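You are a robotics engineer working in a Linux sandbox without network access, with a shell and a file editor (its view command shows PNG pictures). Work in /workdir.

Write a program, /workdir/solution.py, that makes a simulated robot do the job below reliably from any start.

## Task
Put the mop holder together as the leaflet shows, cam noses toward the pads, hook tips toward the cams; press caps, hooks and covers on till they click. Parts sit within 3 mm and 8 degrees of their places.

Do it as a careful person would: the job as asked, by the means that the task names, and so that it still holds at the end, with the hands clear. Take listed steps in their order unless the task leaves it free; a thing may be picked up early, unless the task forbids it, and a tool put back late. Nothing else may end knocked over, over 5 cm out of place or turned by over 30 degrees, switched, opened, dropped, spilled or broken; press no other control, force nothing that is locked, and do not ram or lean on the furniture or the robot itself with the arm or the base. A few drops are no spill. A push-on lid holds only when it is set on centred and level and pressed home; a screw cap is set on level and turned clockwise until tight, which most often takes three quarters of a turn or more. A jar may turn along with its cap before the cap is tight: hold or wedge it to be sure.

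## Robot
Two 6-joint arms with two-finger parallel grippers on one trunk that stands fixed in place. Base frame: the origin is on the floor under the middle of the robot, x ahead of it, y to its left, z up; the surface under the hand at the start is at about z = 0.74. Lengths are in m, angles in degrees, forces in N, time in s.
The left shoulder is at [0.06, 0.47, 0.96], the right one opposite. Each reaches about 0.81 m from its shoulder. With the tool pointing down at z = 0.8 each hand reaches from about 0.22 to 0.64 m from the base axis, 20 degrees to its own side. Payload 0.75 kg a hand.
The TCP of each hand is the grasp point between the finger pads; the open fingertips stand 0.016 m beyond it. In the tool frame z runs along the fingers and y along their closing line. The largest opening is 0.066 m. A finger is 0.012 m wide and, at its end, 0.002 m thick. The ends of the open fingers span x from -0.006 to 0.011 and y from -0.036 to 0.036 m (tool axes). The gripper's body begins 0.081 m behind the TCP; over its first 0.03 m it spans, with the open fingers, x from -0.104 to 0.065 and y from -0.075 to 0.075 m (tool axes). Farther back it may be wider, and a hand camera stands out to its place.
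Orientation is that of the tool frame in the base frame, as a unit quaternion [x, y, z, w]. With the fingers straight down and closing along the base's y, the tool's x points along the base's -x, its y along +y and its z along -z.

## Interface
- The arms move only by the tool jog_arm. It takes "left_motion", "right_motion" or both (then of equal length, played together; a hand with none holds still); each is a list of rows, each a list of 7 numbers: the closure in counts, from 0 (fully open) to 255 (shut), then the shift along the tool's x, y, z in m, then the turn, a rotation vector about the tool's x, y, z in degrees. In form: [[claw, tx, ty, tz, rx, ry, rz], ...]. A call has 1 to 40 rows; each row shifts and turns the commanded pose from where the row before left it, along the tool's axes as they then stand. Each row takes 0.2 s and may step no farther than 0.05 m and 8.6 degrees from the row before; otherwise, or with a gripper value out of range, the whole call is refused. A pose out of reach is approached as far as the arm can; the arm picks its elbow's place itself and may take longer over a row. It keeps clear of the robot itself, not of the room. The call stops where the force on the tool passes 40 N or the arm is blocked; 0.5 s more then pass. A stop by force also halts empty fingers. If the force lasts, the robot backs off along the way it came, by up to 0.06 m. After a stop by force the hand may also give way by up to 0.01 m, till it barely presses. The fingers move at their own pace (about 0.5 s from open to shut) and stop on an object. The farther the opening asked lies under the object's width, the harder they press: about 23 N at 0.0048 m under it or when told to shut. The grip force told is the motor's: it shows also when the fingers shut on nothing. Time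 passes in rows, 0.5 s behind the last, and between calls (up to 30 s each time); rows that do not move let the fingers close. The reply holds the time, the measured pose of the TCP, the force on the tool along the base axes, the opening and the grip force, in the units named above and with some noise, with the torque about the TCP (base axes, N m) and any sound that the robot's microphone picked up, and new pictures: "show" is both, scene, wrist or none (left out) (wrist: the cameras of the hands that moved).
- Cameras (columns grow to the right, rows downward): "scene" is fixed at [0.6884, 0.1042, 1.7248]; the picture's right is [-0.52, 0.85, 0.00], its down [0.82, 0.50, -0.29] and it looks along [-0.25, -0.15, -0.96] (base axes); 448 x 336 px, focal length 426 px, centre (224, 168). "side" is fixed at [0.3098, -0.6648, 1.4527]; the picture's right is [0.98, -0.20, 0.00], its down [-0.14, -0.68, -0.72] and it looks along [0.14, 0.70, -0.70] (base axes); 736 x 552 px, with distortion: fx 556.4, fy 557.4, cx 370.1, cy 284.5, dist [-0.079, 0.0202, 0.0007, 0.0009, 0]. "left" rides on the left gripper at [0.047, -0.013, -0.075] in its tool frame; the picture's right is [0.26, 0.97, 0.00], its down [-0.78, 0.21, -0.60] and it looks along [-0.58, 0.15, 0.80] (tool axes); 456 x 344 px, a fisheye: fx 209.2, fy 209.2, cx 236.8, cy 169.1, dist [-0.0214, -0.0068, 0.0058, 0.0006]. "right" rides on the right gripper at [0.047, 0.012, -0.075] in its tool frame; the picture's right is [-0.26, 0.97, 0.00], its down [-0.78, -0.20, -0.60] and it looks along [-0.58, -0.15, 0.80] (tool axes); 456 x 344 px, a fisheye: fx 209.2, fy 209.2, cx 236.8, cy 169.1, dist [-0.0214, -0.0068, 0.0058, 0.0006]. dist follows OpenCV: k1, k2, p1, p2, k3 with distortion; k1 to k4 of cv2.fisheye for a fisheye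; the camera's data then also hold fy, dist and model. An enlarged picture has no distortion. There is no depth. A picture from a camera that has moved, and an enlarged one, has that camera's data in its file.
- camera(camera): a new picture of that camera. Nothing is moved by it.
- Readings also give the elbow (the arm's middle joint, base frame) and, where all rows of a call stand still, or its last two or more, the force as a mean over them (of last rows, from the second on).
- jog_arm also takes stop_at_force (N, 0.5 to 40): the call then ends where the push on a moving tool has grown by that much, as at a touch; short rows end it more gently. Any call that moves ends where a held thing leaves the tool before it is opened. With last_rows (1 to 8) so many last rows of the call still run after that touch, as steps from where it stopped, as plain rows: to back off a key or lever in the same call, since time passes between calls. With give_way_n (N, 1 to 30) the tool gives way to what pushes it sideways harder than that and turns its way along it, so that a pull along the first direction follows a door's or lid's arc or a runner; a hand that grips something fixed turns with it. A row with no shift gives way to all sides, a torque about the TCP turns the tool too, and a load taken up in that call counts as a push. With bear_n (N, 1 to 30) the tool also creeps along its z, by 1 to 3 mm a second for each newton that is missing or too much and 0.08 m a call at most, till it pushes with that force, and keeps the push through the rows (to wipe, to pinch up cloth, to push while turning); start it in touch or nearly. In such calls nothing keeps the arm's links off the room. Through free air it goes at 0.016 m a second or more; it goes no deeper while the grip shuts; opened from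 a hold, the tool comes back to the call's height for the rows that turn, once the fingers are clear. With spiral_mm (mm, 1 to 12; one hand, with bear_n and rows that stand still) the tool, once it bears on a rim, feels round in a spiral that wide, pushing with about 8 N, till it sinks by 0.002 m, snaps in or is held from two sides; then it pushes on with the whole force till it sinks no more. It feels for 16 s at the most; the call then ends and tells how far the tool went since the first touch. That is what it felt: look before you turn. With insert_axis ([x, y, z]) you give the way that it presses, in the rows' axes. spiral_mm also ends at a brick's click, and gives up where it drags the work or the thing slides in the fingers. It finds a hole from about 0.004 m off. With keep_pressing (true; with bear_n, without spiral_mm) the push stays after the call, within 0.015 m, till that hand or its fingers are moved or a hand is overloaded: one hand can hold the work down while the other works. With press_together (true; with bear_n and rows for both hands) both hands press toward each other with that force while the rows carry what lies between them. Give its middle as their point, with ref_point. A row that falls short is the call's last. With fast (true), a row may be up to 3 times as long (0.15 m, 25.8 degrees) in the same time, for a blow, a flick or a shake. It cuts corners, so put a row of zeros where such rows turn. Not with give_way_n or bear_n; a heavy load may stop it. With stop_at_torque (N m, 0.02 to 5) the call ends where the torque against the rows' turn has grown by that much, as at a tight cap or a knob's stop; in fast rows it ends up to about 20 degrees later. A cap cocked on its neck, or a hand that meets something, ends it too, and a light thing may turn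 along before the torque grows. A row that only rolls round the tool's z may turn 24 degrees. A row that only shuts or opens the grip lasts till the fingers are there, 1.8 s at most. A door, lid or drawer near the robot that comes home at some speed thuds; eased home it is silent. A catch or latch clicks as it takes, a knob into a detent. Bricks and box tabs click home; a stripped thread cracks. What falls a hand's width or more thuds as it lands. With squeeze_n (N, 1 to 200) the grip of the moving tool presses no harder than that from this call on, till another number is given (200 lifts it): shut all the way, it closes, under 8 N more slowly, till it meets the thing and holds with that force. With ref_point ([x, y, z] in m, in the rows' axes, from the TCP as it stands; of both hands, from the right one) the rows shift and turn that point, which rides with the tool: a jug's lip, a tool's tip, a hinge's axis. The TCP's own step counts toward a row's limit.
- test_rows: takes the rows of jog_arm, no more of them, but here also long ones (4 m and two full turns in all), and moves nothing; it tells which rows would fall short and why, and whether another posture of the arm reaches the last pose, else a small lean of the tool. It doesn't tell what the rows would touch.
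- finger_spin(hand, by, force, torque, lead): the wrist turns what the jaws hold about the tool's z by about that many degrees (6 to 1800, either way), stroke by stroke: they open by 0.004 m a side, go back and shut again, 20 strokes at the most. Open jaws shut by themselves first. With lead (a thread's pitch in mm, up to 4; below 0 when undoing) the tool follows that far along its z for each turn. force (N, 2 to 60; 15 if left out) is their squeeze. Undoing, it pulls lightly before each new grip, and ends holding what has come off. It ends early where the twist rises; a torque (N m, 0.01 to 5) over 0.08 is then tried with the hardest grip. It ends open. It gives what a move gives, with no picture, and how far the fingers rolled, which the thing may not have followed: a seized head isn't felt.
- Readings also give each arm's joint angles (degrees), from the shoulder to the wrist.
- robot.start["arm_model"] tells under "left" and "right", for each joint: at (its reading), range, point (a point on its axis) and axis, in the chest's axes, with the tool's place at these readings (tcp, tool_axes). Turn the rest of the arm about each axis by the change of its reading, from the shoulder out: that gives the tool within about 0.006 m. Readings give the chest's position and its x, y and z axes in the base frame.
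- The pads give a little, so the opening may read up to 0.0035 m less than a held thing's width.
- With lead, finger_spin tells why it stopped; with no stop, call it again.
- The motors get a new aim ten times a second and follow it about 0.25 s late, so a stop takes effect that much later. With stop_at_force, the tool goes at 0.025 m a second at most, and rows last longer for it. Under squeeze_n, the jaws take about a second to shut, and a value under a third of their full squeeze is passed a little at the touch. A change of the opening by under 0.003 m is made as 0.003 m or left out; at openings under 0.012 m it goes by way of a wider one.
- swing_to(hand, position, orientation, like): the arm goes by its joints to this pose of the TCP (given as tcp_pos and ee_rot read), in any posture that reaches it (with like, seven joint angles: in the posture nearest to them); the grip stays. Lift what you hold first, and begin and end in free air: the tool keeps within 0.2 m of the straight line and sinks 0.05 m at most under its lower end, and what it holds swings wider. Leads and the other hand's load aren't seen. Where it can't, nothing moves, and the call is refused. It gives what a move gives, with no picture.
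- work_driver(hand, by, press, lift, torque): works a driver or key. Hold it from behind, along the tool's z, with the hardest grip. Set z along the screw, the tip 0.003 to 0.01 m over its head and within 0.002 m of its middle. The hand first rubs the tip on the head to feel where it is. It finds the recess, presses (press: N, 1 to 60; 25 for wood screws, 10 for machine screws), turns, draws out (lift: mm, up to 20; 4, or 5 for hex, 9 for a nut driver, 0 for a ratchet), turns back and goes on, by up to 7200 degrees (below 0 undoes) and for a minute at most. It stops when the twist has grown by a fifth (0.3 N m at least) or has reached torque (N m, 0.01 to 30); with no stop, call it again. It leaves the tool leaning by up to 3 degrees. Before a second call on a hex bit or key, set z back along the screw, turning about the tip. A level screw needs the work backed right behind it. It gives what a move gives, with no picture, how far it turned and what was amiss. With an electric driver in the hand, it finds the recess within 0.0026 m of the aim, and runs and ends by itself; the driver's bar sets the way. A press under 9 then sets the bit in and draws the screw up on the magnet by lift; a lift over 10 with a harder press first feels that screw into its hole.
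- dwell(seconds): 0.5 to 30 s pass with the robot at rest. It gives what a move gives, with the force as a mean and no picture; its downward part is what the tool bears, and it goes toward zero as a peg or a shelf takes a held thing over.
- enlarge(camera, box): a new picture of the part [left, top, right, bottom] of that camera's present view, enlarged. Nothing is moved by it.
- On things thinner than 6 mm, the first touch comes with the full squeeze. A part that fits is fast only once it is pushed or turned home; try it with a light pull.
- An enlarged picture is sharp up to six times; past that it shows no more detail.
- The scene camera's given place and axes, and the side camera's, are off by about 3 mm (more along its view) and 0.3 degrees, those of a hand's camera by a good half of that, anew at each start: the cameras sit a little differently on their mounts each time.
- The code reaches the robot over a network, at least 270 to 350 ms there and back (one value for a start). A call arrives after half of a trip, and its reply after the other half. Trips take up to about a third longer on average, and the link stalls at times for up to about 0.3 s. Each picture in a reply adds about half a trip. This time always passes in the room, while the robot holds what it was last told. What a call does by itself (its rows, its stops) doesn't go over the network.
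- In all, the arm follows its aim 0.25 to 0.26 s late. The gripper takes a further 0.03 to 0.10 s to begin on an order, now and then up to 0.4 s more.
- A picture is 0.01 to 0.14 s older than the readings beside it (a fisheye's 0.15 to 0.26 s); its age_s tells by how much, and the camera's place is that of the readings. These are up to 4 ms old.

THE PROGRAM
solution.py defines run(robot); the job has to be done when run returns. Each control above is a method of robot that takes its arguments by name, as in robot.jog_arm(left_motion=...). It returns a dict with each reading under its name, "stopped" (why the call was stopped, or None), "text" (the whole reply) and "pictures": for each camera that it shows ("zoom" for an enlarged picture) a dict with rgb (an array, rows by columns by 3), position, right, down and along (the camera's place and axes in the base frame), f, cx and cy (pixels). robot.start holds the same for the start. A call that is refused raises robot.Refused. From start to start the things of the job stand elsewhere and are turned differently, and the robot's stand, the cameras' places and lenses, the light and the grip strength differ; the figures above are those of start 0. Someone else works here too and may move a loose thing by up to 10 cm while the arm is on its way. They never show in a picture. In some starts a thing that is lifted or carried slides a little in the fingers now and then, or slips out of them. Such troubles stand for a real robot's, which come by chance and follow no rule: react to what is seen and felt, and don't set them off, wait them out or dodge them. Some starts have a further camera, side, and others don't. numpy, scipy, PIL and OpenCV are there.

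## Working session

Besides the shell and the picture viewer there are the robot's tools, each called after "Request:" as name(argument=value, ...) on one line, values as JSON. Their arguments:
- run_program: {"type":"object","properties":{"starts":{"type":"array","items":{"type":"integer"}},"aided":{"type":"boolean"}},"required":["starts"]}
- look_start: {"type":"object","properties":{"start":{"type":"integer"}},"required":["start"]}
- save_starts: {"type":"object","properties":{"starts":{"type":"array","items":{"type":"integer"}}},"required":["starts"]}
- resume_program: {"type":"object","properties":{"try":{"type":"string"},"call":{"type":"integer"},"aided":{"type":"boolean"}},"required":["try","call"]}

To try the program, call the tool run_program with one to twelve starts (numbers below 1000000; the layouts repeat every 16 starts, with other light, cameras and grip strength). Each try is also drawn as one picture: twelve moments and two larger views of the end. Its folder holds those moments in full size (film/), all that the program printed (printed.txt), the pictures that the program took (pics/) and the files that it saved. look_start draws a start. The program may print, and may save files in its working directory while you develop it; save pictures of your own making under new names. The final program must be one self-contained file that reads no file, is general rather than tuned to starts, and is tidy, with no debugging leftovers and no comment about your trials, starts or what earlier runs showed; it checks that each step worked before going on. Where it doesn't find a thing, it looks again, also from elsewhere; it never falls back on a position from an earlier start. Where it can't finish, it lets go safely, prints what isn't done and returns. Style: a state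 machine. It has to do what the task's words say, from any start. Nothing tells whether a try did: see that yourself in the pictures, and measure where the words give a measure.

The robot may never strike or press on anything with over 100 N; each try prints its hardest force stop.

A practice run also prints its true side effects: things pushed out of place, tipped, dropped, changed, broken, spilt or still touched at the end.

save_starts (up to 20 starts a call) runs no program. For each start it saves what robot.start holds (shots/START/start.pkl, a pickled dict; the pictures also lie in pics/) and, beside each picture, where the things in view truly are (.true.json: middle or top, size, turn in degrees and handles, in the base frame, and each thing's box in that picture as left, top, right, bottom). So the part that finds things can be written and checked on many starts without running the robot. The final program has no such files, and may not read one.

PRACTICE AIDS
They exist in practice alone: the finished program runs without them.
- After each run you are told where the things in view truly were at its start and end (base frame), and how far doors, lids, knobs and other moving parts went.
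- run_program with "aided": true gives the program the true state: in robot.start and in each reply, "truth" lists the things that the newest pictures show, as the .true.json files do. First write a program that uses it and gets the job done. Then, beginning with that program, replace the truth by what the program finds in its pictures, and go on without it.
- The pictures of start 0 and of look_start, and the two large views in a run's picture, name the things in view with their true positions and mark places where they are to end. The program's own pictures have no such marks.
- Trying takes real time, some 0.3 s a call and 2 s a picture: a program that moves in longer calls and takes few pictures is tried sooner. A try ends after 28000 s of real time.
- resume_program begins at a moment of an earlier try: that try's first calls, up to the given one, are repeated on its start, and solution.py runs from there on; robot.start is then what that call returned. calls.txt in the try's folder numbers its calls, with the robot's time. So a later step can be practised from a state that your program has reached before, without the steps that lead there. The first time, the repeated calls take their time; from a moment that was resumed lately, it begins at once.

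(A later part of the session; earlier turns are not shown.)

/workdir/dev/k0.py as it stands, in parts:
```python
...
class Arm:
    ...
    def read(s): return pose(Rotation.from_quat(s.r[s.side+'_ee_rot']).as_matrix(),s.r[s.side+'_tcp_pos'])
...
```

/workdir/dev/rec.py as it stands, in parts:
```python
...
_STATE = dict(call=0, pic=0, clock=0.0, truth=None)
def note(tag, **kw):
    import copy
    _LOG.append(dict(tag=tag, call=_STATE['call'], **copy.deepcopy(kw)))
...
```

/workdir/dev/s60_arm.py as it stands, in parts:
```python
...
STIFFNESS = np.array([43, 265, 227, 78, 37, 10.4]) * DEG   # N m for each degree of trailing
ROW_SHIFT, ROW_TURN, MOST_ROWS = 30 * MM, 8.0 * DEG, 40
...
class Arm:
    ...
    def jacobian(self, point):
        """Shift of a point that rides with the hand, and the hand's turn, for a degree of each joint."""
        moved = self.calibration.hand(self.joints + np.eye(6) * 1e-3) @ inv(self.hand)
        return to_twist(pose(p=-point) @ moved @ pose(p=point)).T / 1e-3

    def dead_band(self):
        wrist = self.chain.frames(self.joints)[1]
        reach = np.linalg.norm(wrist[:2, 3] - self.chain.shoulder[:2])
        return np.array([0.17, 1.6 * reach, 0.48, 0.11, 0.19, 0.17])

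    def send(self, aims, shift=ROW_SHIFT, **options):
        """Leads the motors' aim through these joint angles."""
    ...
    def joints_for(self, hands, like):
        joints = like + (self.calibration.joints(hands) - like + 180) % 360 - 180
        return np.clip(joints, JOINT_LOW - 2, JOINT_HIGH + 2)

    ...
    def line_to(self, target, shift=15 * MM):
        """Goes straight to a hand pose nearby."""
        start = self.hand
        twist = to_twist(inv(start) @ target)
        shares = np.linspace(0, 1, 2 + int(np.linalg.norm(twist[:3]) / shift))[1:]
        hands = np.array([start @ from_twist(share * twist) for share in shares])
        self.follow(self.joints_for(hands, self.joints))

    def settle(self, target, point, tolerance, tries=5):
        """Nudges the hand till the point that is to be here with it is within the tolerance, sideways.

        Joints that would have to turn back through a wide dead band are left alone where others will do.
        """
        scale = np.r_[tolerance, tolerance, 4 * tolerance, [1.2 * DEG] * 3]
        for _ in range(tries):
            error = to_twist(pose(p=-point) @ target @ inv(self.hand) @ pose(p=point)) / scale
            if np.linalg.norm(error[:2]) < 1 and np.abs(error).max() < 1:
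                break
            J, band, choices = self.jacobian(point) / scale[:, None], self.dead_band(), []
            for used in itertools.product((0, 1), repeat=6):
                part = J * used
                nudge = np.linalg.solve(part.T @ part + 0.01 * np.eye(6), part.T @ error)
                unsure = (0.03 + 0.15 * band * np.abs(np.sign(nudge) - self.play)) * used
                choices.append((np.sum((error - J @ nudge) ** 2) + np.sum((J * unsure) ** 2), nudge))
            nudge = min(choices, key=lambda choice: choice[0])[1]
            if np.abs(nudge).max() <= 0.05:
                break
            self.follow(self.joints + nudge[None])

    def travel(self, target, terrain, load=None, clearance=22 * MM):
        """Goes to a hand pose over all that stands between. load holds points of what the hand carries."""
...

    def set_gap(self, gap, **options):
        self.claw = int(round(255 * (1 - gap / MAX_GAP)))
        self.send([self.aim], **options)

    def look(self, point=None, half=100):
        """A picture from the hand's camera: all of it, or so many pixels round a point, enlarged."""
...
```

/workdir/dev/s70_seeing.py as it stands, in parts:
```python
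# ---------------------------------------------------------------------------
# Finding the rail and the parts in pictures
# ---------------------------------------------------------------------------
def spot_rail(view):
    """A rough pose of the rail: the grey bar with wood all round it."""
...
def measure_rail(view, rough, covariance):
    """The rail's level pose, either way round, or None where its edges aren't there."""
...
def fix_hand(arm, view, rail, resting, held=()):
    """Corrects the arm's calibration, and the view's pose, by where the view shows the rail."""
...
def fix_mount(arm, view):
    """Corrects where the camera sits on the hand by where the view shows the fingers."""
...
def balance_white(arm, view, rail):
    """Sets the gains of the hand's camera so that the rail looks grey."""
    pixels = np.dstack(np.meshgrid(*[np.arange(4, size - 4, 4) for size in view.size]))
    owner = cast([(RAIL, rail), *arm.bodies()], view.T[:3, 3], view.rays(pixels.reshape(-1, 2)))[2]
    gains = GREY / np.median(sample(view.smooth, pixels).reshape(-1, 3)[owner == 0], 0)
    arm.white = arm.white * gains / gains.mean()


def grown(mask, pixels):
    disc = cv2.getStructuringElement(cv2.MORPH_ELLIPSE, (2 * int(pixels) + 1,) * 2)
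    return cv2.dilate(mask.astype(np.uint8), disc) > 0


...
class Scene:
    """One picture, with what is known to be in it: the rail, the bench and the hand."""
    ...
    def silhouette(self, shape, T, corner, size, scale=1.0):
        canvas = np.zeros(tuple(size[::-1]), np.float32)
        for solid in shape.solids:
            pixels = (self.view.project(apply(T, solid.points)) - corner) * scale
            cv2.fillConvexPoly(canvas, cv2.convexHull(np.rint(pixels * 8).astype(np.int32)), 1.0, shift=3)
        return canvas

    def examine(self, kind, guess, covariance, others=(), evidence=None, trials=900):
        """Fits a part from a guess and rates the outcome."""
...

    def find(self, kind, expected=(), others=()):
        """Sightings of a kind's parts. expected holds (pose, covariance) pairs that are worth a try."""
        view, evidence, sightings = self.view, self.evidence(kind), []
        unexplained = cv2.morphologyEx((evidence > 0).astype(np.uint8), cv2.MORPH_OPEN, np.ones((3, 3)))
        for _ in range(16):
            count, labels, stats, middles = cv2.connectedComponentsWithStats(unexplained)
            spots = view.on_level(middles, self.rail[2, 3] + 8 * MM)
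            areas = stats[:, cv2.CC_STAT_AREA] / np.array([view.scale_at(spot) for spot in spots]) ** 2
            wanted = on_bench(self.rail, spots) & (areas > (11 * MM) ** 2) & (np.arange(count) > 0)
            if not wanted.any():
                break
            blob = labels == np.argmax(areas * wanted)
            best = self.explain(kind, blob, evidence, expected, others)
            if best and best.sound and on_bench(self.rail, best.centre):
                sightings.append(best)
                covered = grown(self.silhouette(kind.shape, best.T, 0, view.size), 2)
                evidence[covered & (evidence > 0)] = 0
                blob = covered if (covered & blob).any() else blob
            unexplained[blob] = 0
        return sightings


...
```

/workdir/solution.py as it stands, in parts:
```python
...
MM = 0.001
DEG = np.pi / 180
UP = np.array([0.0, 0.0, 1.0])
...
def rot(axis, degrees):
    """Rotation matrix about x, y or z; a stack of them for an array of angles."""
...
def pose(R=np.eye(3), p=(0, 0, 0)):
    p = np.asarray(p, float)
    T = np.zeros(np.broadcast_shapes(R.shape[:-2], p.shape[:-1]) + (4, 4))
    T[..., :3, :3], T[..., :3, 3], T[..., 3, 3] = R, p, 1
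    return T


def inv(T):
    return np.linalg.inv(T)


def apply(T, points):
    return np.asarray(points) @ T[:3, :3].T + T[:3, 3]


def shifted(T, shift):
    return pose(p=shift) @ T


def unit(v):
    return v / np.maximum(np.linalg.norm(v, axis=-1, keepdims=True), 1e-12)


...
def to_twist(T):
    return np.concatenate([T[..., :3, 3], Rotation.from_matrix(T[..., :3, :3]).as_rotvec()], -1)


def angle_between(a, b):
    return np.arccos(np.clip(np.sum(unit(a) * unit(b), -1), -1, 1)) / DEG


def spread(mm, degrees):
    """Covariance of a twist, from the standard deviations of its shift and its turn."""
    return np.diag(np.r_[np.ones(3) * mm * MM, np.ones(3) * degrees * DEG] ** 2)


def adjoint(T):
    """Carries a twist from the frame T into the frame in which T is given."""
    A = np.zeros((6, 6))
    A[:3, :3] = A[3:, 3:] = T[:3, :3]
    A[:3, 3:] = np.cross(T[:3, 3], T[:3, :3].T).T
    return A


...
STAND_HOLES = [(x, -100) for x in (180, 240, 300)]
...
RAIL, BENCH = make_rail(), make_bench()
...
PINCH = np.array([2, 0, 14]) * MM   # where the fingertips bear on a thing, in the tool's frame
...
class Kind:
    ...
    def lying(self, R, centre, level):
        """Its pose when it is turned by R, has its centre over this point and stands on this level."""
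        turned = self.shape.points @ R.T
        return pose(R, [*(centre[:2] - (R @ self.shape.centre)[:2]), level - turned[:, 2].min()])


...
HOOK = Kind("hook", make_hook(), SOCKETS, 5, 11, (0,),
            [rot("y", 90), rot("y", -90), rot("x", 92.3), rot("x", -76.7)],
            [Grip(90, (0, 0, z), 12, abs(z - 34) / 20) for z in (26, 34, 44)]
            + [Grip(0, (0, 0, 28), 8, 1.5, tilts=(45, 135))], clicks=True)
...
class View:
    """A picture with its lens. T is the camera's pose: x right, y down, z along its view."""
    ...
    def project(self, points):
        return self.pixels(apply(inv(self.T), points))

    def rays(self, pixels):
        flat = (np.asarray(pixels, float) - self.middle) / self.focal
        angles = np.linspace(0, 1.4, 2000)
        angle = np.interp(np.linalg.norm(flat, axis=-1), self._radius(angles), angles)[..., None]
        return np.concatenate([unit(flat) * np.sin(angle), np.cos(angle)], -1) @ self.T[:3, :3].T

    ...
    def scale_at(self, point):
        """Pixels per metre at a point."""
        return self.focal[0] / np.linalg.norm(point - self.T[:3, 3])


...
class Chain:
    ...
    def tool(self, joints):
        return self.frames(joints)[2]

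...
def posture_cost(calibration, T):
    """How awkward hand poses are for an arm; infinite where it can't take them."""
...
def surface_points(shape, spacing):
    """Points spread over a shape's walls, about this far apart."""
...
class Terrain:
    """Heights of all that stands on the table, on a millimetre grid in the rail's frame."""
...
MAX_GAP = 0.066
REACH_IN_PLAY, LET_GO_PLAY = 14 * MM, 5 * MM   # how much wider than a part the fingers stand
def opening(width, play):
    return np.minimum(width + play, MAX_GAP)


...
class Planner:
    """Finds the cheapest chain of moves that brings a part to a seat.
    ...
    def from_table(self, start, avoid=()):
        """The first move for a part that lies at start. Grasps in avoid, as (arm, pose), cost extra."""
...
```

```bash
cd /workdir/dev; python3 - <<'E'
s=open('s60_arm.py').read()
s=s.replace('''    def settle(self, target, point, tolerance, tries=5):
        """Nudges the hand till the point that is to be here with it is within the tolerance, sideways.
''','''    def settle(self, target, point, sideways, upward, tries=5):
        """Nudges the hand toward a pose, till what it has at this point is within the tolerances.
''')
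s=s.replace("np.r_[tolerance, tolerance, 4 * tolerance, [1.2 * DEG] * 3]","np.r_[sideways, sideways, upward, [1.2 * DEG] * 3]")
s=s.replace('''    def set_gap(self''','''    def bear(self, start, target, point, force):
        """Aims the hand at a pose, and beyond it as far as presses the point down with this force.

        start holds the joints, aim and play from when the hand was last in free air.
        """
        joints, aim, play = start
        offset = self.joints_for(target, joints) - joints
        offset += self.jacobian(point)[:3].T @ (-force * UP) / DEG / STIFFNESS
        leaning = np.clip(play + offset / 0.1, -1, 1)
        self.send([aim + offset + 0.85 * self.dead_band() * (leaning - play)], shift=6 * MM)

    def set_gap(self''')
open('s60_arm.py','w').write(s)
s=open('s70_seeing.py').read()
s=s.replace('''    def find(self, kind, expected=(), others=()):
        """Sightings of a kind's parts. expected holds (pose, covariance) pairs that are worth a try."""
        view, evidence, sightings = self.view, self.evidence(kind), []
''','''    def lacks(self, kind, T):
        """Whether the picture shows clearly that there is no part at this pose."""
        if angle_between(T[:3, 3] - self.view.T[:3, 3], self.view.rays(self.view.size / 2)) > 40:
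            return False
        inside = self.evidence(kind)[self.silhouette(kind.shape, T, 0, self.view.size) > 0]
        enough = (12 * MM * self.view.scale_at(T[:3, 3])) ** 2
        return np.sum(inside < 0) > max(enough, 3 * np.sum(inside >= 0))

    def find(self, kind, expected=(), others=()):
        """Sightings of a kind's parts, but for the others. expected: (pose, covariance) pairs worth a try."""
        view, evidence, sightings = self.view, self.evidence(kind), []
        for shape, T in others:
            if shape is kind.shape and self.faces(T):
                known = grown(self.silhouette(shape, T, 0, view.size), 3 * MM * view.scale_at(T[:3, 3]))
                evidence[known & (evidence > 0)] = 0
''')
s=s.replace('''        if angle_between(T[:3, 3] - self.view.T[:3, 3], self.view.rays(self.view.size / 2)) > 40:
''','''        if not self.faces(T):
''')
s=s.replace('''    def lacks(self''','''    def faces(self, T):
        return angle_between(T[:3, 3] - self.view.T[:3, 3], self.view.rays(self.view.size / 2)) < 45

    def lacks(self''')
open('s70_seeing.py','w').write(s)
E
cat > s80_job.py <<'E'


# ---------------------------------------------------------------------------
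# The job, as a state machine: each state is a method that returns the next one
# ---------------------------------------------------------------------------

PARKED = np.array([-15.0, -12, 95, 0, 95, -15])
HOVER = 50 * MM


@dataclass(eq=False)
class Seat:
    kind: Kind
    T: np.ndarray
    filled: bool = False    # a part is on it
    clicked: bool = False
    home: bool = False      # and it has been seen to sit right
    attempts: int = 0

    def hypotheses(self):
        return [(shifted(self.T, height * UP), spread((0.5, 0.5, 2), (1, 1, 5)))
                for height in np.arange(0, min(self.kind.entry, 12), 4) * MM]


class Assembly:
    def __init__(self, robot):
        self.robot = robot
        self.arms = [Arm(robot, "left"), Arm(robot, "right")]
        self.arm = None     # the one at work; the other is parked
        self.rail = None
        self.seats, self.loose = [], []
        self.seat = self.part = self.plan = None
        self.held = None    # the part's pose in the hand
        self.failed_grasps = []

    def run(self):
        state = self.find_rail
        while state:
            state = self.step(state)

    def step(self, state):
        try:
            return state()
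        except Interrupted as stop:
            print("interrupted", stop)
            return self.recover

    # --- helpers ---

    def seated(self):
        return [(seat.kind.shape, seat.T) for seat in self.seats if seat.filled]

    def bodies(self, but=None):
        return self.seated() + [(part.kind.shape, part.T) for part in self.loose if part is not but]

    def terrain(self, but=None):
        return Terrain(self.rail, self.bodies(but))

    def use(self, arm):
        if self.arm not in (None, arm):
            self.arm.travel(self.arm.calibration.hand(PARKED), self.terrain())
        self.arm = arm
        return arm

    def look_at(self, point, half=100):
        view = self.arm.look(point, half)
        held = [] if self.held is None else [(self.part.kind.shape, self.arm.hand @ self.held)]
        self.fixed = fix_hand(self.arm, view, self.rail, self.bodies(), held)
        return Scene(view, self.rail, self.arm.bodies())

    def go_to_lookout(self, arm, x, y, height):
        """Takes a hand, fingers open, over a point of the rail's frame, leaning as far as its reach needs."""
        self.use(arm).claw = 0
        point = apply(self.rail, np.array([x, y, height]) * MM)
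        axis = unit(np.cross(point - arm.chain.shoulder, UP))
        leans = Rotation.from_rotvec(np.arange(0, 50, 5)[:, None] * DEG * axis).as_matrix()
        hands = pose(leans @ rot("z", 12 * arm.chain.signs[0]) @ rot("y", 180), point)
        arm.travel(hands[posture_cost(arm.calibration, hands).argmin()], self.terrain())

    def observe(self, scene):
        """Brings the list of loose parts up to date with a picture; returns the fresh sightings."""
        fresh = []
        for kind in KINDS:
            free = [seat for seat in self.seats if seat.kind is kind and not seat.filled]
            expected = [guess for seat in free for guess in seat.hypotheses()]
            if kind is HOOK:
                expected += [(self.rail @ pose(p=np.array([*hole, 3]) * MM), spread((2.5, 2.5, 1.5), 1.5))
                             for hole in STAND_HOLES]
            if free:
                fresh += scene.find(kind, [pair for pair in expected if scene.faces(pair[0])], self.seated())
        self.loose = [part for part in self.loose if not scene.lacks(part.kind, part.T)]
        for part in fresh:
            twins = [old for old in self.loose if old.kind is part.kind and old not in fresh
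                     and np.linalg.norm(old.centre - part.centre) < 20 * MM]
            if all(part.merit > old.merit - 0.05 for old in twins):
                self.loose = [old for old in self.loose if old not in twins] + [part]
        return fresh

    def missing(self):
        return [kind for kind in KINDS if sum(part.kind is kind for part in self.loose)
                < sum(seat.kind is kind and not seat.filled for seat in self.seats)]

    def measure_held(self):
        """Looks how the part sits in the fingers, and where the hand is if the rail is in view."""
        arm, kind = self.arm, self.part.kind
        scene = self.look_at(apply(arm.hand @ self.held, kind.shape.centre / 2))
        A = adjoint(inv(self.held) @ pose(p=PINCH))
        for doubt, trials in ((spread((1.5, 0.7, 1.5), (1.5, 3, 1.5)), 900), (spread((5, 1, 5), (4, 18, 4)), 5000)):
            seen = scene.examine(kind, arm.hand @ self.held, A @ doubt @ A.T, self.seated(), trials=trials)
            trace('held', seen=seen, scene=scene, change=to_twist(pose(p=-PINCH) @ inv(arm.hand) @ seen.T @ inv(self.held) @ pose(p=PINCH)), fixed=self.fixed)
            if seen.support > 0.7 and seen.overlap > 0.7:
                self.held = inv(arm.hand) @ seen.T
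                return True
        return False

    # --- states ---

    def find_rail(self):
        for arm in self.arms:
            arm.line_to(arm.chain.tool(PARKED), ROW_SHIFT)
        for camera in ("scene", "side"):
            if camera in self.robot.start["pictures"] and self.rail is None:
                view = View(self.robot.camera(camera=camera)["pictures"][camera])
                rough = spot_rail(view)
                if rough is not None:
                    pixels = view.project(apply(rough, RAIL.points))
                    box = view.box(view.project(rough[:3, 3]), np.ptp(pixels, axis=0) / 2 + 12)
                    view = View(self.robot.enlarge(camera=camera, box=box)["pictures"]["zoom"])
                    self.rail = measure_rail(view, rough, spread(6, (0.3, 0.3, 1.5)))
        if self.rail is None:
            return self.finish
        self.seats = [Seat(kind, self.rail @ pose(p=np.array([*place, kind.level]) * MM))
                      for kind in KINDS for place in kind.places]
        return self.calibrate

    def calibrate(self):
        for arm in reversed(self.arms):
            way = np.sign(apply(inv(self.rail), arm.chain.shoulder)[0])
            self.go_to_lookout(arm, way * 130, -140, 300)
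            arm.set_gap(25 * MM)
            fix_mount(arm, arm.look(apply(arm.hand, PINCH), 80))
            arm.set_gap(MAX_GAP)
            middle = apply(self.rail, np.array([way * 120, 0, 0]) * MM)
            view = self.look_at(middle).view
            if not self.fixed:
                return self.finish
            balance_white(arm, view, self.rail)
            self.go_to_lookout(arm, way * 130, -30, 110)
            self.look_at(middle)
            for x in (130, 310):
                self.go_to_lookout(arm, way * x, -135, 300)
                self.observe(self.look_at(apply(self.rail, np.array([way * (x - 10), -45, 0]) * MM), 103))
        return self.choose

    def survey(self):
        for arm in sorted(self.arms, key=lambda arm: arm is not self.arm):
            way = np.sign(apply(inv(self.rail), arm.chain.shoulder)[0])
            for x in (130, 310):
                self.go_to_lookout(arm, way * x, -135, 300)
                self.observe(self.look_at(apply(self.rail, np.array([way * (x - 10), -45, 0]) * MM), 103))
                if not self.missing():
                    return self.choose
        return self.choose

    def choose(self):
        """Of the leaflet's present step, picks the seat that is hardest to reach and its handiest part."""
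        for kind in KINDS:
            options = []
            seats = [seat for seat in self.seats if seat.kind is kind and not seat.filled and seat.attempts < 3]
            terrains = {part: self.terrain(part) for part in self.loose if part.kind is kind and seats}
            for seat in seats:
                plans = [(Planner(self.arms, terrain, kind, seat.T).from_table(part.T), part, seat)
                         for part, terrain in terrains.items()]
                options += sorted((p for p in plans if p[0]), key=lambda p: p[0].cost)[:1]
            if options:
                self.plan, self.part, self.seat = max(options, key=lambda p: (p[2] is self.seat, p[0].cost))
                return self.approach
        return self.finish

    def approach(self):
        arm, kind, before = self.use(self.plan.arm), self.part.kind, self.part
        arm.claw = 0
        arm.travel(shifted(before.T @ self.plan.grasp, HOVER * UP), self.terrain())
        scene = self.look_at(before.centre, 80)
        near = [part for part in self.observe(scene)
                if part.kind is kind and np.linalg.norm(part.centre - before.centre) < 20 * MM]
        self.loose = [part for part in self.loose if part is not before and part not in near] + near[:1]
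        if not near:
            self.seat.attempts += 1
            return self.survey if self.missing() else self.choose
        self.part = near[0]
        alike = self.part.T @ pose(rot("z", kind.turns))
        changes = to_twist(inv(before.T) @ alike)
        best = np.linalg.norm(changes[:, 3:], axis=1).argmin()
        self.part.T = alike[best]
        trace('hover', seen=self.part, scene=scene, change=changes[best], fixed=self.fixed)
        if np.linalg.norm(changes[best, :3]) > 10 * MM or np.linalg.norm(changes[best, 3:]) > 12 * DEG:
            self.seat.attempts += 0.5
            return self.choose
        return self.grasp

    def grasp(self):
        arm, part, plan = self.arm, self.part, self.plan
        target, gap = part.T @ plan.grasp, opening(plan.width, REACH_IN_PLAY)
        pinch = apply(target, PINCH)
        arm.set_gap(gap)
        clear = apply(part.T, part.kind.shape.points)[:, 2].max() - pinch[2] + 9 * MM
        arm.line_to(shifted(target, clear * UP))
        arm.settle(shifted(target, clear * UP), pinch + clear * UP, 1.2 * MM, 4 * MM)
        arm.line_to(shifted(target, MM * UP), 8 * MM)
        arm.settle(target, pinch, 1.0 * MM, 1.0 * MM)
        trace('at', error=to_twist(inv(target) @ arm.hand))
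        arm.set_gap(0)
        self.loose.remove(part)
        trace('grip', gap=arm.gap, width=plan.width)
        if abs(arm.gap - plan.width) > 5 * MM:
            return self.recover
        self.held = inv(plan.grasp)
        return self.carry

    def carry(self):
        arm, kind = self.arm, self.part.kind
        arm.line_to(shifted(arm.hand, 20 * MM * UP), 8 * MM)
        self.measure_held()
        above = (kind.entry if self.plan.final else 0) * MM + 18 * MM
        arm.travel(shifted(self.plan.goal, above * UP) @ inv(self.held), self.terrain(),
                   apply(self.held, surface_points(kind.shape, 6 * MM)))
        return self.align if self.plan.final else self.set_down

    def set_down(self):
        arm, goal = self.arm, self.plan.goal
        self.measure_held()
        arm.line_to(shifted(goal, 4 * MM * UP) @ inv(self.held), 8 * MM)
        arm.settle(shifted(goal, 4 * MM * UP) @ inv(self.held), goal[:3, 3], 3 * MM, 2 * MM)
        arm.line_to(shifted(goal, -1.5 * MM * UP) @ inv(self.held))
        self.part.T = self.part.kind.lying(goal[:3, :3], apply(arm.hand @ self.held, self.part.kind.shape.centre),
                                           self.rail[2, 3])
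        trace('down', error=to_twist(inv(goal) @ arm.hand @ self.held))
        arm.set_gap(opening(self.plan.width, REACH_IN_PLAY))
        self.held = None
        self.loose.append(self.part)
        arm.line_to(shifted(arm.hand, HOVER * UP))
        return self.choose

    def align(self):
        arm, goal, entry = self.arm, self.plan.goal, self.part.kind.entry * MM
        self.measure_held()
        for above, tolerance in ((12 * MM, 1.0 * MM), (4 * MM, 0.5 * MM)):
            wanted = shifted(goal, (entry + above) * UP)
            arm.line_to(wanted @ inv(self.held))
            arm.settle(wanted @ inv(self.held), wanted[:3, 3], tolerance, 2 * MM)
        self.measure_held()
        arm.settle(wanted @ inv(self.held), wanted[:3, 3], 0.4 * MM, 2 * MM)
        trace('aligned', error=to_twist(inv(wanted) @ arm.hand @ self.held))
        return self.insert

    def insert(self):
        arm, goal, kind = self.arm, self.plan.goal, self.part.kind
        start, clicks = (arm.joints, arm.aim, arm.play), arm.clicks
        hand, foot = arm.hand, (arm.hand @ self.held)[:3, 3]
        way = foot[2] - goal[2, 3]
        stages = [(depth, 0) for depth in np.linspace(0, way, 2 + int(way / (9 * MM)))[1:]]
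        stages += [(way, force) for force in ((3, 8, 14, 20, 26, 32) if kind.clicks else (3,))]
        for depth, force in stages:
            arm.bear(start, shifted(hand, -depth * UP), (arm.hand @ self.held)[:3, 3], force)
            trace('in', depth=depth, newtons=force, error=to_twist(inv(goal) @ arm.hand @ self.held), force=arm.force, gap=arm.gap)
            if arm.clicks > clicks:
                self.seat.clicked = True
                break
        arm.bear(start, arm.hand, foot, 0)
        return self.release

    def release(self):
        arm = self.arm
        arm.set_gap(opening(self.plan.width, LET_GO_PLAY))
        self.held, self.seat.filled = None, True
        arm.line_to(shifted(arm.hand, 45 * MM * UP), 10 * MM)
        return self.verify

    def verify(self):
        seat = self.seat
        self.arm.set_gap(MAX_GAP)
        scene = self.look_at(apply(seat.T, seat.kind.shape.centre))
        others = [body for body in self.seated() if body[1] is not seat.T]
        seen = max((scene.examine(seat.kind, T, doubt, others) for T, doubt in seat.hypotheses()),
                   key=lambda sighting: sighting.merit)
        trace('verify', seen=seen, scene=scene, change=to_twist(inv(seat.T) @ seen.T), fixed=self.fixed)
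        seat.filled = seat.home = seen.sound
        seat.attempts += 1
        return self.choose if seen.sound else self.survey

    def recover(self):
        arm = self.arm
        self.seat.attempts += 1
        arm.set_gap(min(arm.gap + 12 * MM, MAX_GAP))
        self.held = None
        arm.line_to(shifted(arm.hand, HOVER * UP))
        return self.survey

    def finish(self):
        self.use(None)
        for seat in self.seats:
            if not seat.home:
                print("Not done:", seat.kind.name)


def run(robot):
    Assembly(robot).run()
E
cat >> rec.py <<'E'
_OUT = []
def _fmt(k, v):
    if k in ('change', 'error'): return '%s=[%s]' % (k[:3], ' '.join('%.1f' % x for x in v * np.repeat([1000, 1 / DEG], 3)))
    if k in ('gap', 'width', 'depth', 'height'): return '%s=%.1f' % (k, v * 1000)
    if k == 'seen': return 'o%.2f s%.2f v%.2f' % (v.overlap, v.support, v.shown)
    if isinstance(v, np.ndarray): return '%s=[%s]' % (k, ' '.join('%.1f' % x for x in v.ravel()))
    if isinstance(v, float): return '%s=%.2f' % (k, v)
    return '%s=%s' % (k, v)
def say(text):
    with open('trace.txt', 'a') as f: f.write('%4d %4.0fs %s\n' % (_STATE['call'], _STATE['clock'], text))
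def trace(tag, scene=None, **kw):
    say('    ' + tag + ' ' + ' '.join(_fmt(k, v) for k, v in kw.items()))
    if scene is not None and kw.get('seen') is not None:
        note('seen', what=tag, kind=kw['seen'].kind.name, T=kw['seen'].T)
if 'Assembly' in globals():
    _step = Assembly.step
    def _step2(s, state):
        extra = ''
        if state.__name__ == 'approach':
            p = s.plan; H0 = s.part.T @ p.grasp; H = p.goal @ p.grasp
            tl = lambda H: np.degrees(np.arctan2(-H[2, 0], -H[2, 2]))
            extra = '%s at %s -> %s %s c%.1f w%.0f tilt %.0f>%.0f q%s' % (s.part.kind.name, (apply(inv(s.rail), s.part.centre) * 1000).round(), '%.0f' % (apply(inv(s.rail), s.seat.T[:3, 3])[0] * 1000) + ('' if p.final else ' STOPOVER'), p.arm.side, p.cost, p.width * 1000, tl(H0), tl(H), p.arm.calibration.joints(H).round())
        say(state.__name__.upper() + ' ' + extra)
        return _step(s, state)
    Assembly.step = _step2
    _look_at = Assembly.look_at
    def _look2(s, *a, **k):
        h0 = s.arm.hand; d = s.arm.calibration.doubt(s.arm.joints)
        sc = _look_at(s, *a, **k)
        note('look', side=s.arm.side, joints=s.arm.joints, hand0=h0, doubt=d, hand=s.arm.hand, mount=s.arm.mount, white=s.arm.white, gap=s.arm.gap, rail=s.rail, held=s.held, kind=s.part and s.part.kind.name,
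             loose=[(p.kind.name, p.T) for p in s.loose], seated=[(p.kind.name, p.T) for p in s.seats if p.filled])
        say('      fix ' + _fmt('change', to_twist(inv(h0) @ s.arm.hand))) if np.abs(h0 - s.arm.hand).max() > 0 else None
        return sc
    Assembly.look_at = _look2
E
cat > build.sh <<'E'
cd /workdir/dev; cat s[0-9]*_*.py $1 rec.py > ../solution.py; python3 -m py_compile ../solution.py; python3 -m pyflakes ../solution.py 2>/dev/null
E
sh build.sh
```

```text
(no output)
```

Request:
run_program(starts=[32], aided=true)

```text
start 32: the program ran to its end; ended at 1165 s after 760 calls; force stops 1, the hardest at 46 N; side effects: none; picture: runs/007_start32/film.png
truly, at the start (base frame, m): grip cam middle [0.485, 0.183, 0.761], turned -45.0 degrees; grip pad middle [0.59, -0.184, 0.763], turned -173.0 degrees; grip cam middle [0.401, 0.224, 0.761], turned -130.0 degrees; grip pad middle [0.596, -0.283, 0.763], turned 92.0 degrees; grip cam middle [0.467, 0.245, 0.761], turned 149.0 degrees; grip pad middle [0.407, -0.172, 0.763], turned 36.0 degrees; cam cap middle [0.557, 0.243, 0.756], turned -50.0 degrees; cam cap middle [0.62, 0.232, 0.756], turned -45.0 degrees; cam cap middle [0.587, 0.059, 0.756], turned -146.0 degrees; tool hook middle [0.42, -0.235, 0.782], turned -90.0 degrees; tool hook middle [0.42, -0.295, 0.782], turned -90.0 degrees; tool hook middle [0.42, -0.355, 0.782], turned -90.0 degrees; screw cover middle [0.379, 0.32, 0.756], turned 97.0 degrees; screw cover middle [0.369, -0.245, 0.756], turned 12.0 degrees; mop holder work board middle [0.485, -0.055, 0.751], turned -90.0 degrees; holder rail middle [0.515, -0.055, 0.769], turned -90.0 degrees
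truly, at the end (base frame, m): grip cam middle [0.53, -0.14, 0.769], turned -88.0 degrees; grip pad middle [0.528, -0.088, 0.771], turned -90.0 degrees; grip cam middle [0.53, -0.041, 0.769], turned -91.0 degrees; grip pad middle [0.528, -0.188, 0.771], turned -90.0 degrees; grip cam middle [0.531, 0.06, 0.769], turned -76.0 degrees; grip pad middle [0.528, 0.012, 0.771], turned 90.0 degrees; cam cap middle [0.53, -0.135, 0.789], turned -122.0 degrees; cam cap middle [0.53, -0.035, 0.789], turned -95.0 degrees; cam cap middle [0.53, 0.065, 0.789], turned -160.0 degrees; tool hook middle [0.489, -0.135, 0.785], turned -91.0 degrees; tool hook middle [0.489, -0.035, 0.785], turned -90.0 degrees; tool hook middle [0.489, 0.065, 0.785], turned -89.0 degrees; screw cover middle [0.514, 0.112, 0.765], turned 89.0 degrees; screw cover middle [0.518, -0.222, 0.769], turned 90.0 degrees; glass spray bottle middle [0.336, 0.655, 0.816], turned -78.0 degrees; folded blue t-shirt middle [0.43, -0.61, 0.771], turned -89.0 degrees
interrupted stopped in row 3 (left hand): the force on the tool passed its limit at 46 N (the readings are from after the stop); the commanded pose is now the measured one
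```

```bash
cd /workdir; wc runs/007_start32/trace.txt; grep -vE "fix |GRASP|CARRY|ALIGN$|INSERT|RELEASE|VERIFY|CHOOSE|SET_DOWN" runs/007_start32/trace.txt | cut -c1-4,11-150 | sed 's/fixed=True/F/; s/fixed=False/-/; s/  */ /g' | head -105
```

```text
  461  4522 28745 runs/007_start32/trace.txt
 0 FIND_RAIL 
 4 CALIBRATE 
 38 APPROACH cam at [-279. -113. 12.] -> -20 left c11.3 w28 tilt 35>35 q[ 41. 64. 43. 28. 44. -49.]
 41 hover o0.99 s0.99 v0.94 cha=[-0.4 0.3 0.4 0.7 0.2 0.5] -
 44 at err=[0.1 0.4 -0.7 -0.3 0.2 -0.0]
 45 grip gap=24.8 width=28.0
 47 held o0.98 s0.83 v0.86 cha=[-0.3 -0.0 1.5 -0.2 0.2 -2.3] -
 50 ALIGN 
 51 held o0.99 s0.81 v0.88 cha=[-0.0 0.0 0.0 -0.1 -0.2 -0.3] F
 59 held o0.97 s0.81 v0.89 cha=[-0.0 -0.0 0.0 -0.3 0.0 0.1] F
 64 aligned err=[0.7 0.8 1.7 0.2 0.6 0.2]
 65 in depth=7.7 newtons=0 err=[-1.1 -0.1 27.3 0.0 1.0 0.3] force=[-2.6 2.1 2.8] gap=24.8
 66 in depth=15.5 newtons=0 err=[0.2 -0.0 23.1 -0.1 0.6 0.3] force=[-0.9 0.2 3.2] gap=24.8
 67 in depth=23.2 newtons=0 err=[0.3 -0.2 14.7 -0.1 0.6 0.3] force=[1.0 0.3 3.6] gap=24.8
 68 in depth=30.9 newtons=0 err=[-0.2 -0.8 6.5 -0.2 0.6 0.3] force=[-7.2 6.4 4.5] gap=24.8
 69 in depth=38.7 newtons=0 err=[0.1 -0.7 0.6 -0.1 0.5 0.2] force=[-3.5 2.7 6.6] gap=24.8
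 70 in depth=38.7 newtons=3 err=[0.0 -0.4 0.5 -0.2 0.5 0.6] force=[-9.5 7.4 8.9] gap=24.8
 75 verify o0.98 s0.98 v0.90 cha=[-0.7 -0.0 0.9 -0.0 -0.2 -2.2] F
 75 APPROACH cam at [-238. -30. 12.] -> 80 STOPOVER left c10.3 w28 tilt 0>0 q[ 56. 55. 55. 2. 68. -46.]
 78 hover o0.98 s0.94 v0.94 cha=[0.6 0.3 0.8 -0.1 0.1 0.1] F
 84 at err=[-1.0 0.4 0.7 0.1 0.6 0.2]
 85 grip gap=25.5 width=28.0
 87 held o0.98 s0.73 v0.91 cha=[-0.2 0.2 1.2 -0.2 -0.3 0.3] F
 91 held o0.97 s0.80 v0.97 cha=[-0.1 0.0 0.2 0.1 0.0 0.1] -
 93 down err=[0.8 -0.3 -0.1 -0.0 0.1 0.5]
 95 APPROACH cam at [ -49. -140. 12.] -> 80 right c5.3 w28 tilt 5>5 q[ 33. 59. 47. 6. 73. -60.]
 101 hover o0.98 s0.97 v0.99 cha=[-2.9 -3.3 1.6 -0.1 0.2 0.7] -
 109 at err=[-1.8 0.4 -1.6 -0.1 -0.1 0.0]
 110 grip gap=25.5 width=28.0
 112 held o0.99 s0.79 v0.98 cha=[1.3 -0.4 2.7 0.6 0.9 0.4] F
 114 ALIGN 
 115 held o0.96 s0.80 v0.99 cha=[-0.1 -0.0 0.2 0.1 0.1 0.1] F
 125 held o0.98 s0.77 v0.98 cha=[0.0 0.0 -0.1 0.0 -0.1 0.0] F
 130 aligned err=[0.8 -0.3 0.1 0.1 -1.4 0.1]
 131 in depth=7.4 newtons=0 err=[1.8 -1.7 29.5 0.0 -1.5 0.0] force=[4.3 2.8 3.0] gap=25.5
 132 in depth=14.8 newtons=0 err=[1.6 -1.7 23.8 0.0 -1.4 -0.1] force=[-0.5 -0.4 5.4] gap=25.5
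 133 in depth=22.3 newtons=0 err=[1.5 -1.6 23.8 0.1 -1.3 -0.1] force=[-11.5 -7.5 14.1] gap=25.5
 134 in depth=29.7 newtons=0 err=[0.3 -0.6 22.8 0.3 -1.1 -0.1] force=[-7.0 -4.9 19.2] gap=25.5
 135 in depth=37.1 newtons=0 err=[-1.8 -0.2 15.8 0.5 -0.8 -0.1] force=[-4.3 -3.3 19.5] gap=25.9
 136 in depth=37.1 newtons=3 err=[-2.5 -0.1 13.3 0.5 -0.5 0.1] force=[-1.0 -0.6 19.7] gap=25.9
 141 verify o0.97 s0.99 v0.90 cha=[0.3 -0.9 0.5 0.2 0.2 2.9] F
 141 APPROACH cam at [-299. -47. 13.] -> -120 left c6.4 w28 tilt -20>-20 q[ 35. 58. 51. 21. 59. 115.]
 147 hover o0.97 s0.93 v0.98 cha=[1.4 -0.3 -1.2 0.2 0.1 0.2] -
 154 at err=[-0.7 0.5 -0.0 -0.1 0.5 -0.1]
 155 grip gap=25.5 width=28.0
 157 held o0.95 s0.84 v0.96 cha=[-0.6 0.0 1.3 0.8 -0.7 -0.3] -
 160 ALIGN 
 161 held o0.96 s0.87 v0.97 cha=[0.2 -0.0 -0.2 -0.1 -0.0 -0.1] F
 169 held o0.96 s0.87 v0.96 cha=[0.0 -0.0 -0.1 -0.0 -0.0 0.1] F
 172 aligned err=[0.1 -0.1 0.2 -0.5 0.7 -0.2]
 173 in depth=7.4 newtons=0 err=[0.8 0.7 28.5 -0.1 0.5 -0.4] force=[2.1 -0.9 3.5] gap=25.5
 174 in depth=14.9 newtons=0 err=[0.9 0.4 23.9 -0.2 0.2 -0.3] force=[-1.6 0.1 8.3] gap=25.5
 175 in depth=22.3 newtons=0 err=[1.6 0.9 23.6 -0.2 -0.0 -0.3] force=[-3.7 4.0 10.5] gap=25.5
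 176 in depth=29.8 newtons=0 err=[4.4 0.2 16.8 0.1 -0.4 -0.4] force=[0.9 -1.3 9.6] gap=25.9
 177 in depth=37.2 newtons=0 err=[4.4 0.7 16.2 0.0 -0.6 -0.2] force=[-4.2 3.8 17.9] gap=26.6
 178 in depth=37.2 newtons=3 err=[4.7 0.7 15.7 -0.1 -0.7 -0.2] force=[-3.3 3.4 19.1] gap=26.6
 183 verify o0.94 s0.68 v0.95 cha=[2.3 0.4 19.5 -0.9 3.0 8.0] F
 183 APPROACH pad at [ 118. -108. 14.] -> -67 left c12.2 w12 tilt 40>40 q[ 55. 57. 58. -43. 46. 78.]
 186 hover o0.67 s0.87 v0.95 cha=[1.0 2.9 2.5 0.6 -0.3 3.5] F
 194 at err=[-0.6 0.3 0.9 0.3 0.4 -0.1]
 195 grip gap=10.5 width=12.0
 197 held o0.78 s0.94 v0.54 cha=[-0.2 -0.3 2.7 -0.9 -2.3 0.7] F
 200 ALIGN 
 201 held o0.88 s0.98 v0.71 cha=[-0.1 -0.0 0.2 -0.6 0.1 -0.0] F
 213 held o0.83 s0.80 v0.70 cha=[0.1 -0.0 -0.2 0.7 0.0 -0.4] F
 218 aligned err=[-1.1 -0.8 1.6 0.2 0.7 -0.7]
 219 in depth=7.8 newtons=0 err=[-1.6 -1.3 10.9 0.3 0.6 -0.6] force=[-7.7 9.4 2.1] gap=10.1
 220 in depth=15.6 newtons=0 err=[-3.0 -3.0 8.3 -0.1 0.9 -0.5] force=[-9.2 9.7 7.2] gap=10.1
 221 in depth=15.6 newtons=3 err=[-2.9 -2.9 7.7 -0.5 0.4 -1.1] force=[-3.7 2.1 12.4] gap=10.1
 226 verify o0.80 s0.89 v0.90 cha=[0.1 -0.1 0.5 -0.2 0.4 -0.0] F
 226 APPROACH pad at [129. 75. 13.] -> 33 right c6.0 w36 tilt 15>15 q[ 34. 60. 46. 15. 68. -62.]
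 232 hover o0.95 s1.00 v0.99 cha=[0.6 0.9 0.1 -0.3 -0.1 1.3] F
 240 at err=[-2.6 1.1 -2.1 0.6 -0.4 -0.0]
 241 grip gap=33.3 width=36.0
 243 held o0.94 s0.79 v0.85 cha=[-0.1 -0.5 2.3 -1.8 0.2 -0.4] F
 246 ALIGN 
 247 held o0.95 s0.69 v0.85 cha=[-1.1 -0.1 1.6 -0.3 2.5 -0.1] F
 247 held o0.95 s0.67 v0.85 cha=[-1.3 -0.1 1.9 -0.1 3.0 0.0] F
 257 held o0.88 s0.66 v0.86 cha=[-0.9 -0.1 1.3 -0.4 2.2 -0.2] F
 257 held o0.89 s0.67 v0.86 cha=[-1.1 -0.1 1.6 -0.4 2.7 -0.2] F
 262 aligned err=[0.2 -0.3 0.3 0.4 0.7 -0.0]
 263 in depth=7.2 newtons=0 err=[0.2 0.6 6.3 0.5 0.7 0.4] force=[-2.7 -0.5 3.6] gap=33.3
 264 in depth=14.3 newtons=0 err=[0.6 0.5 0.2 0.4 0.6 0.4] force=[2.3 1.6 2.9] gap=33.3
 265 in depth=14.3 newtons=3 err=[0.5 0.6 -1.5 0.4 0.6 0.4] force=[-2.0 -0.6 7.2] gap=33.3
 270 verify o0.84 s0.95 v0.88 cha=[0.4 -0.1 -0.2 0.3 0.4 -0.5] F
 270 APPROACH pad at [227. 82. 14.] -> 133 right c5.3 w36 tilt 0>0 q[ 31. 52. 59. 1. 70. -61.]
 273 hover o0.97 s0.79 v1.00 cha=[0.7 0.1 0.2 -0.0 -0.3 -0.9] F
 283 at err=[-1.5 0.0 0.3 -0.5 0.2 -0.2]
 284 grip gap=33.3 width=36.0
 286 held o0.98 s0.68 v0.83 cha=[-0.2 -1.0 2.5 -1.8 1.5 -1.0] -
 286 held o0.98 s0.70 v0.84 cha=[-0.5 -1.0 3.1 -1.7 2.1 -1.0] -
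 289 ALIGN 
 290 held o0.86 s0.70 v0.83 cha=[0.0 0.0 -0.0 -0.1 0.1 -0.1] F
 290 held o0.86 s0.69 v0.83 cha=[-0.0 0.0 0.0 -0.1 0.1 -0.0] F
 297 held o0.83 s0.69 v0.83 cha=[0.1 0.0 -0.2 -0.5 0.1 -0.2] F
 297 held o0.95 s0.66 v0.86 cha=[-1.3 0.2 2.6 -0.3 16.6 -1.1] F
 302 aligned err=[-0.0 -0.3 -0.5 0.5 0.1 0.0]
 303 in depth=6.7 newtons=0 err=[-1.5 2.6 7.2 0.9 0.2 -0.1] force=[1.5 1.2 4.0] gap=33.3
 304 in depth=13.5 newtons=0 err=[-1.4 2.2 6.8 0.8 0.1 -0.2] force=[-0.1 -0.4 12.6] gap=33.3
 305 in depth=13.5 newtons=3 err=[-1.1 1.8 6.4 0.7 0.0 -0.2] force=[-4.7 -2.2 16.2] gap=33.3
 310 verify o0.67 s0.35 v0.98 cha=[-0.7 -0.2 5.8 0.1 -2.4 -3.0] F
 310 SURVEY 
 314 APPROACH pad at [111. 14. 22.] -> 133 right c5.2 w36 tilt 0>0 q[ 31. 52. 59. 1. 70. -61.]
 317 hover o0.90 s0.81 v1.00 cha=[0.5 -0.6 -1.7 -0.0 -0.1 -0.7] F
 321 at err=[-0.4 0.2 -0.0 0.4 -0.2 -0.1]
```

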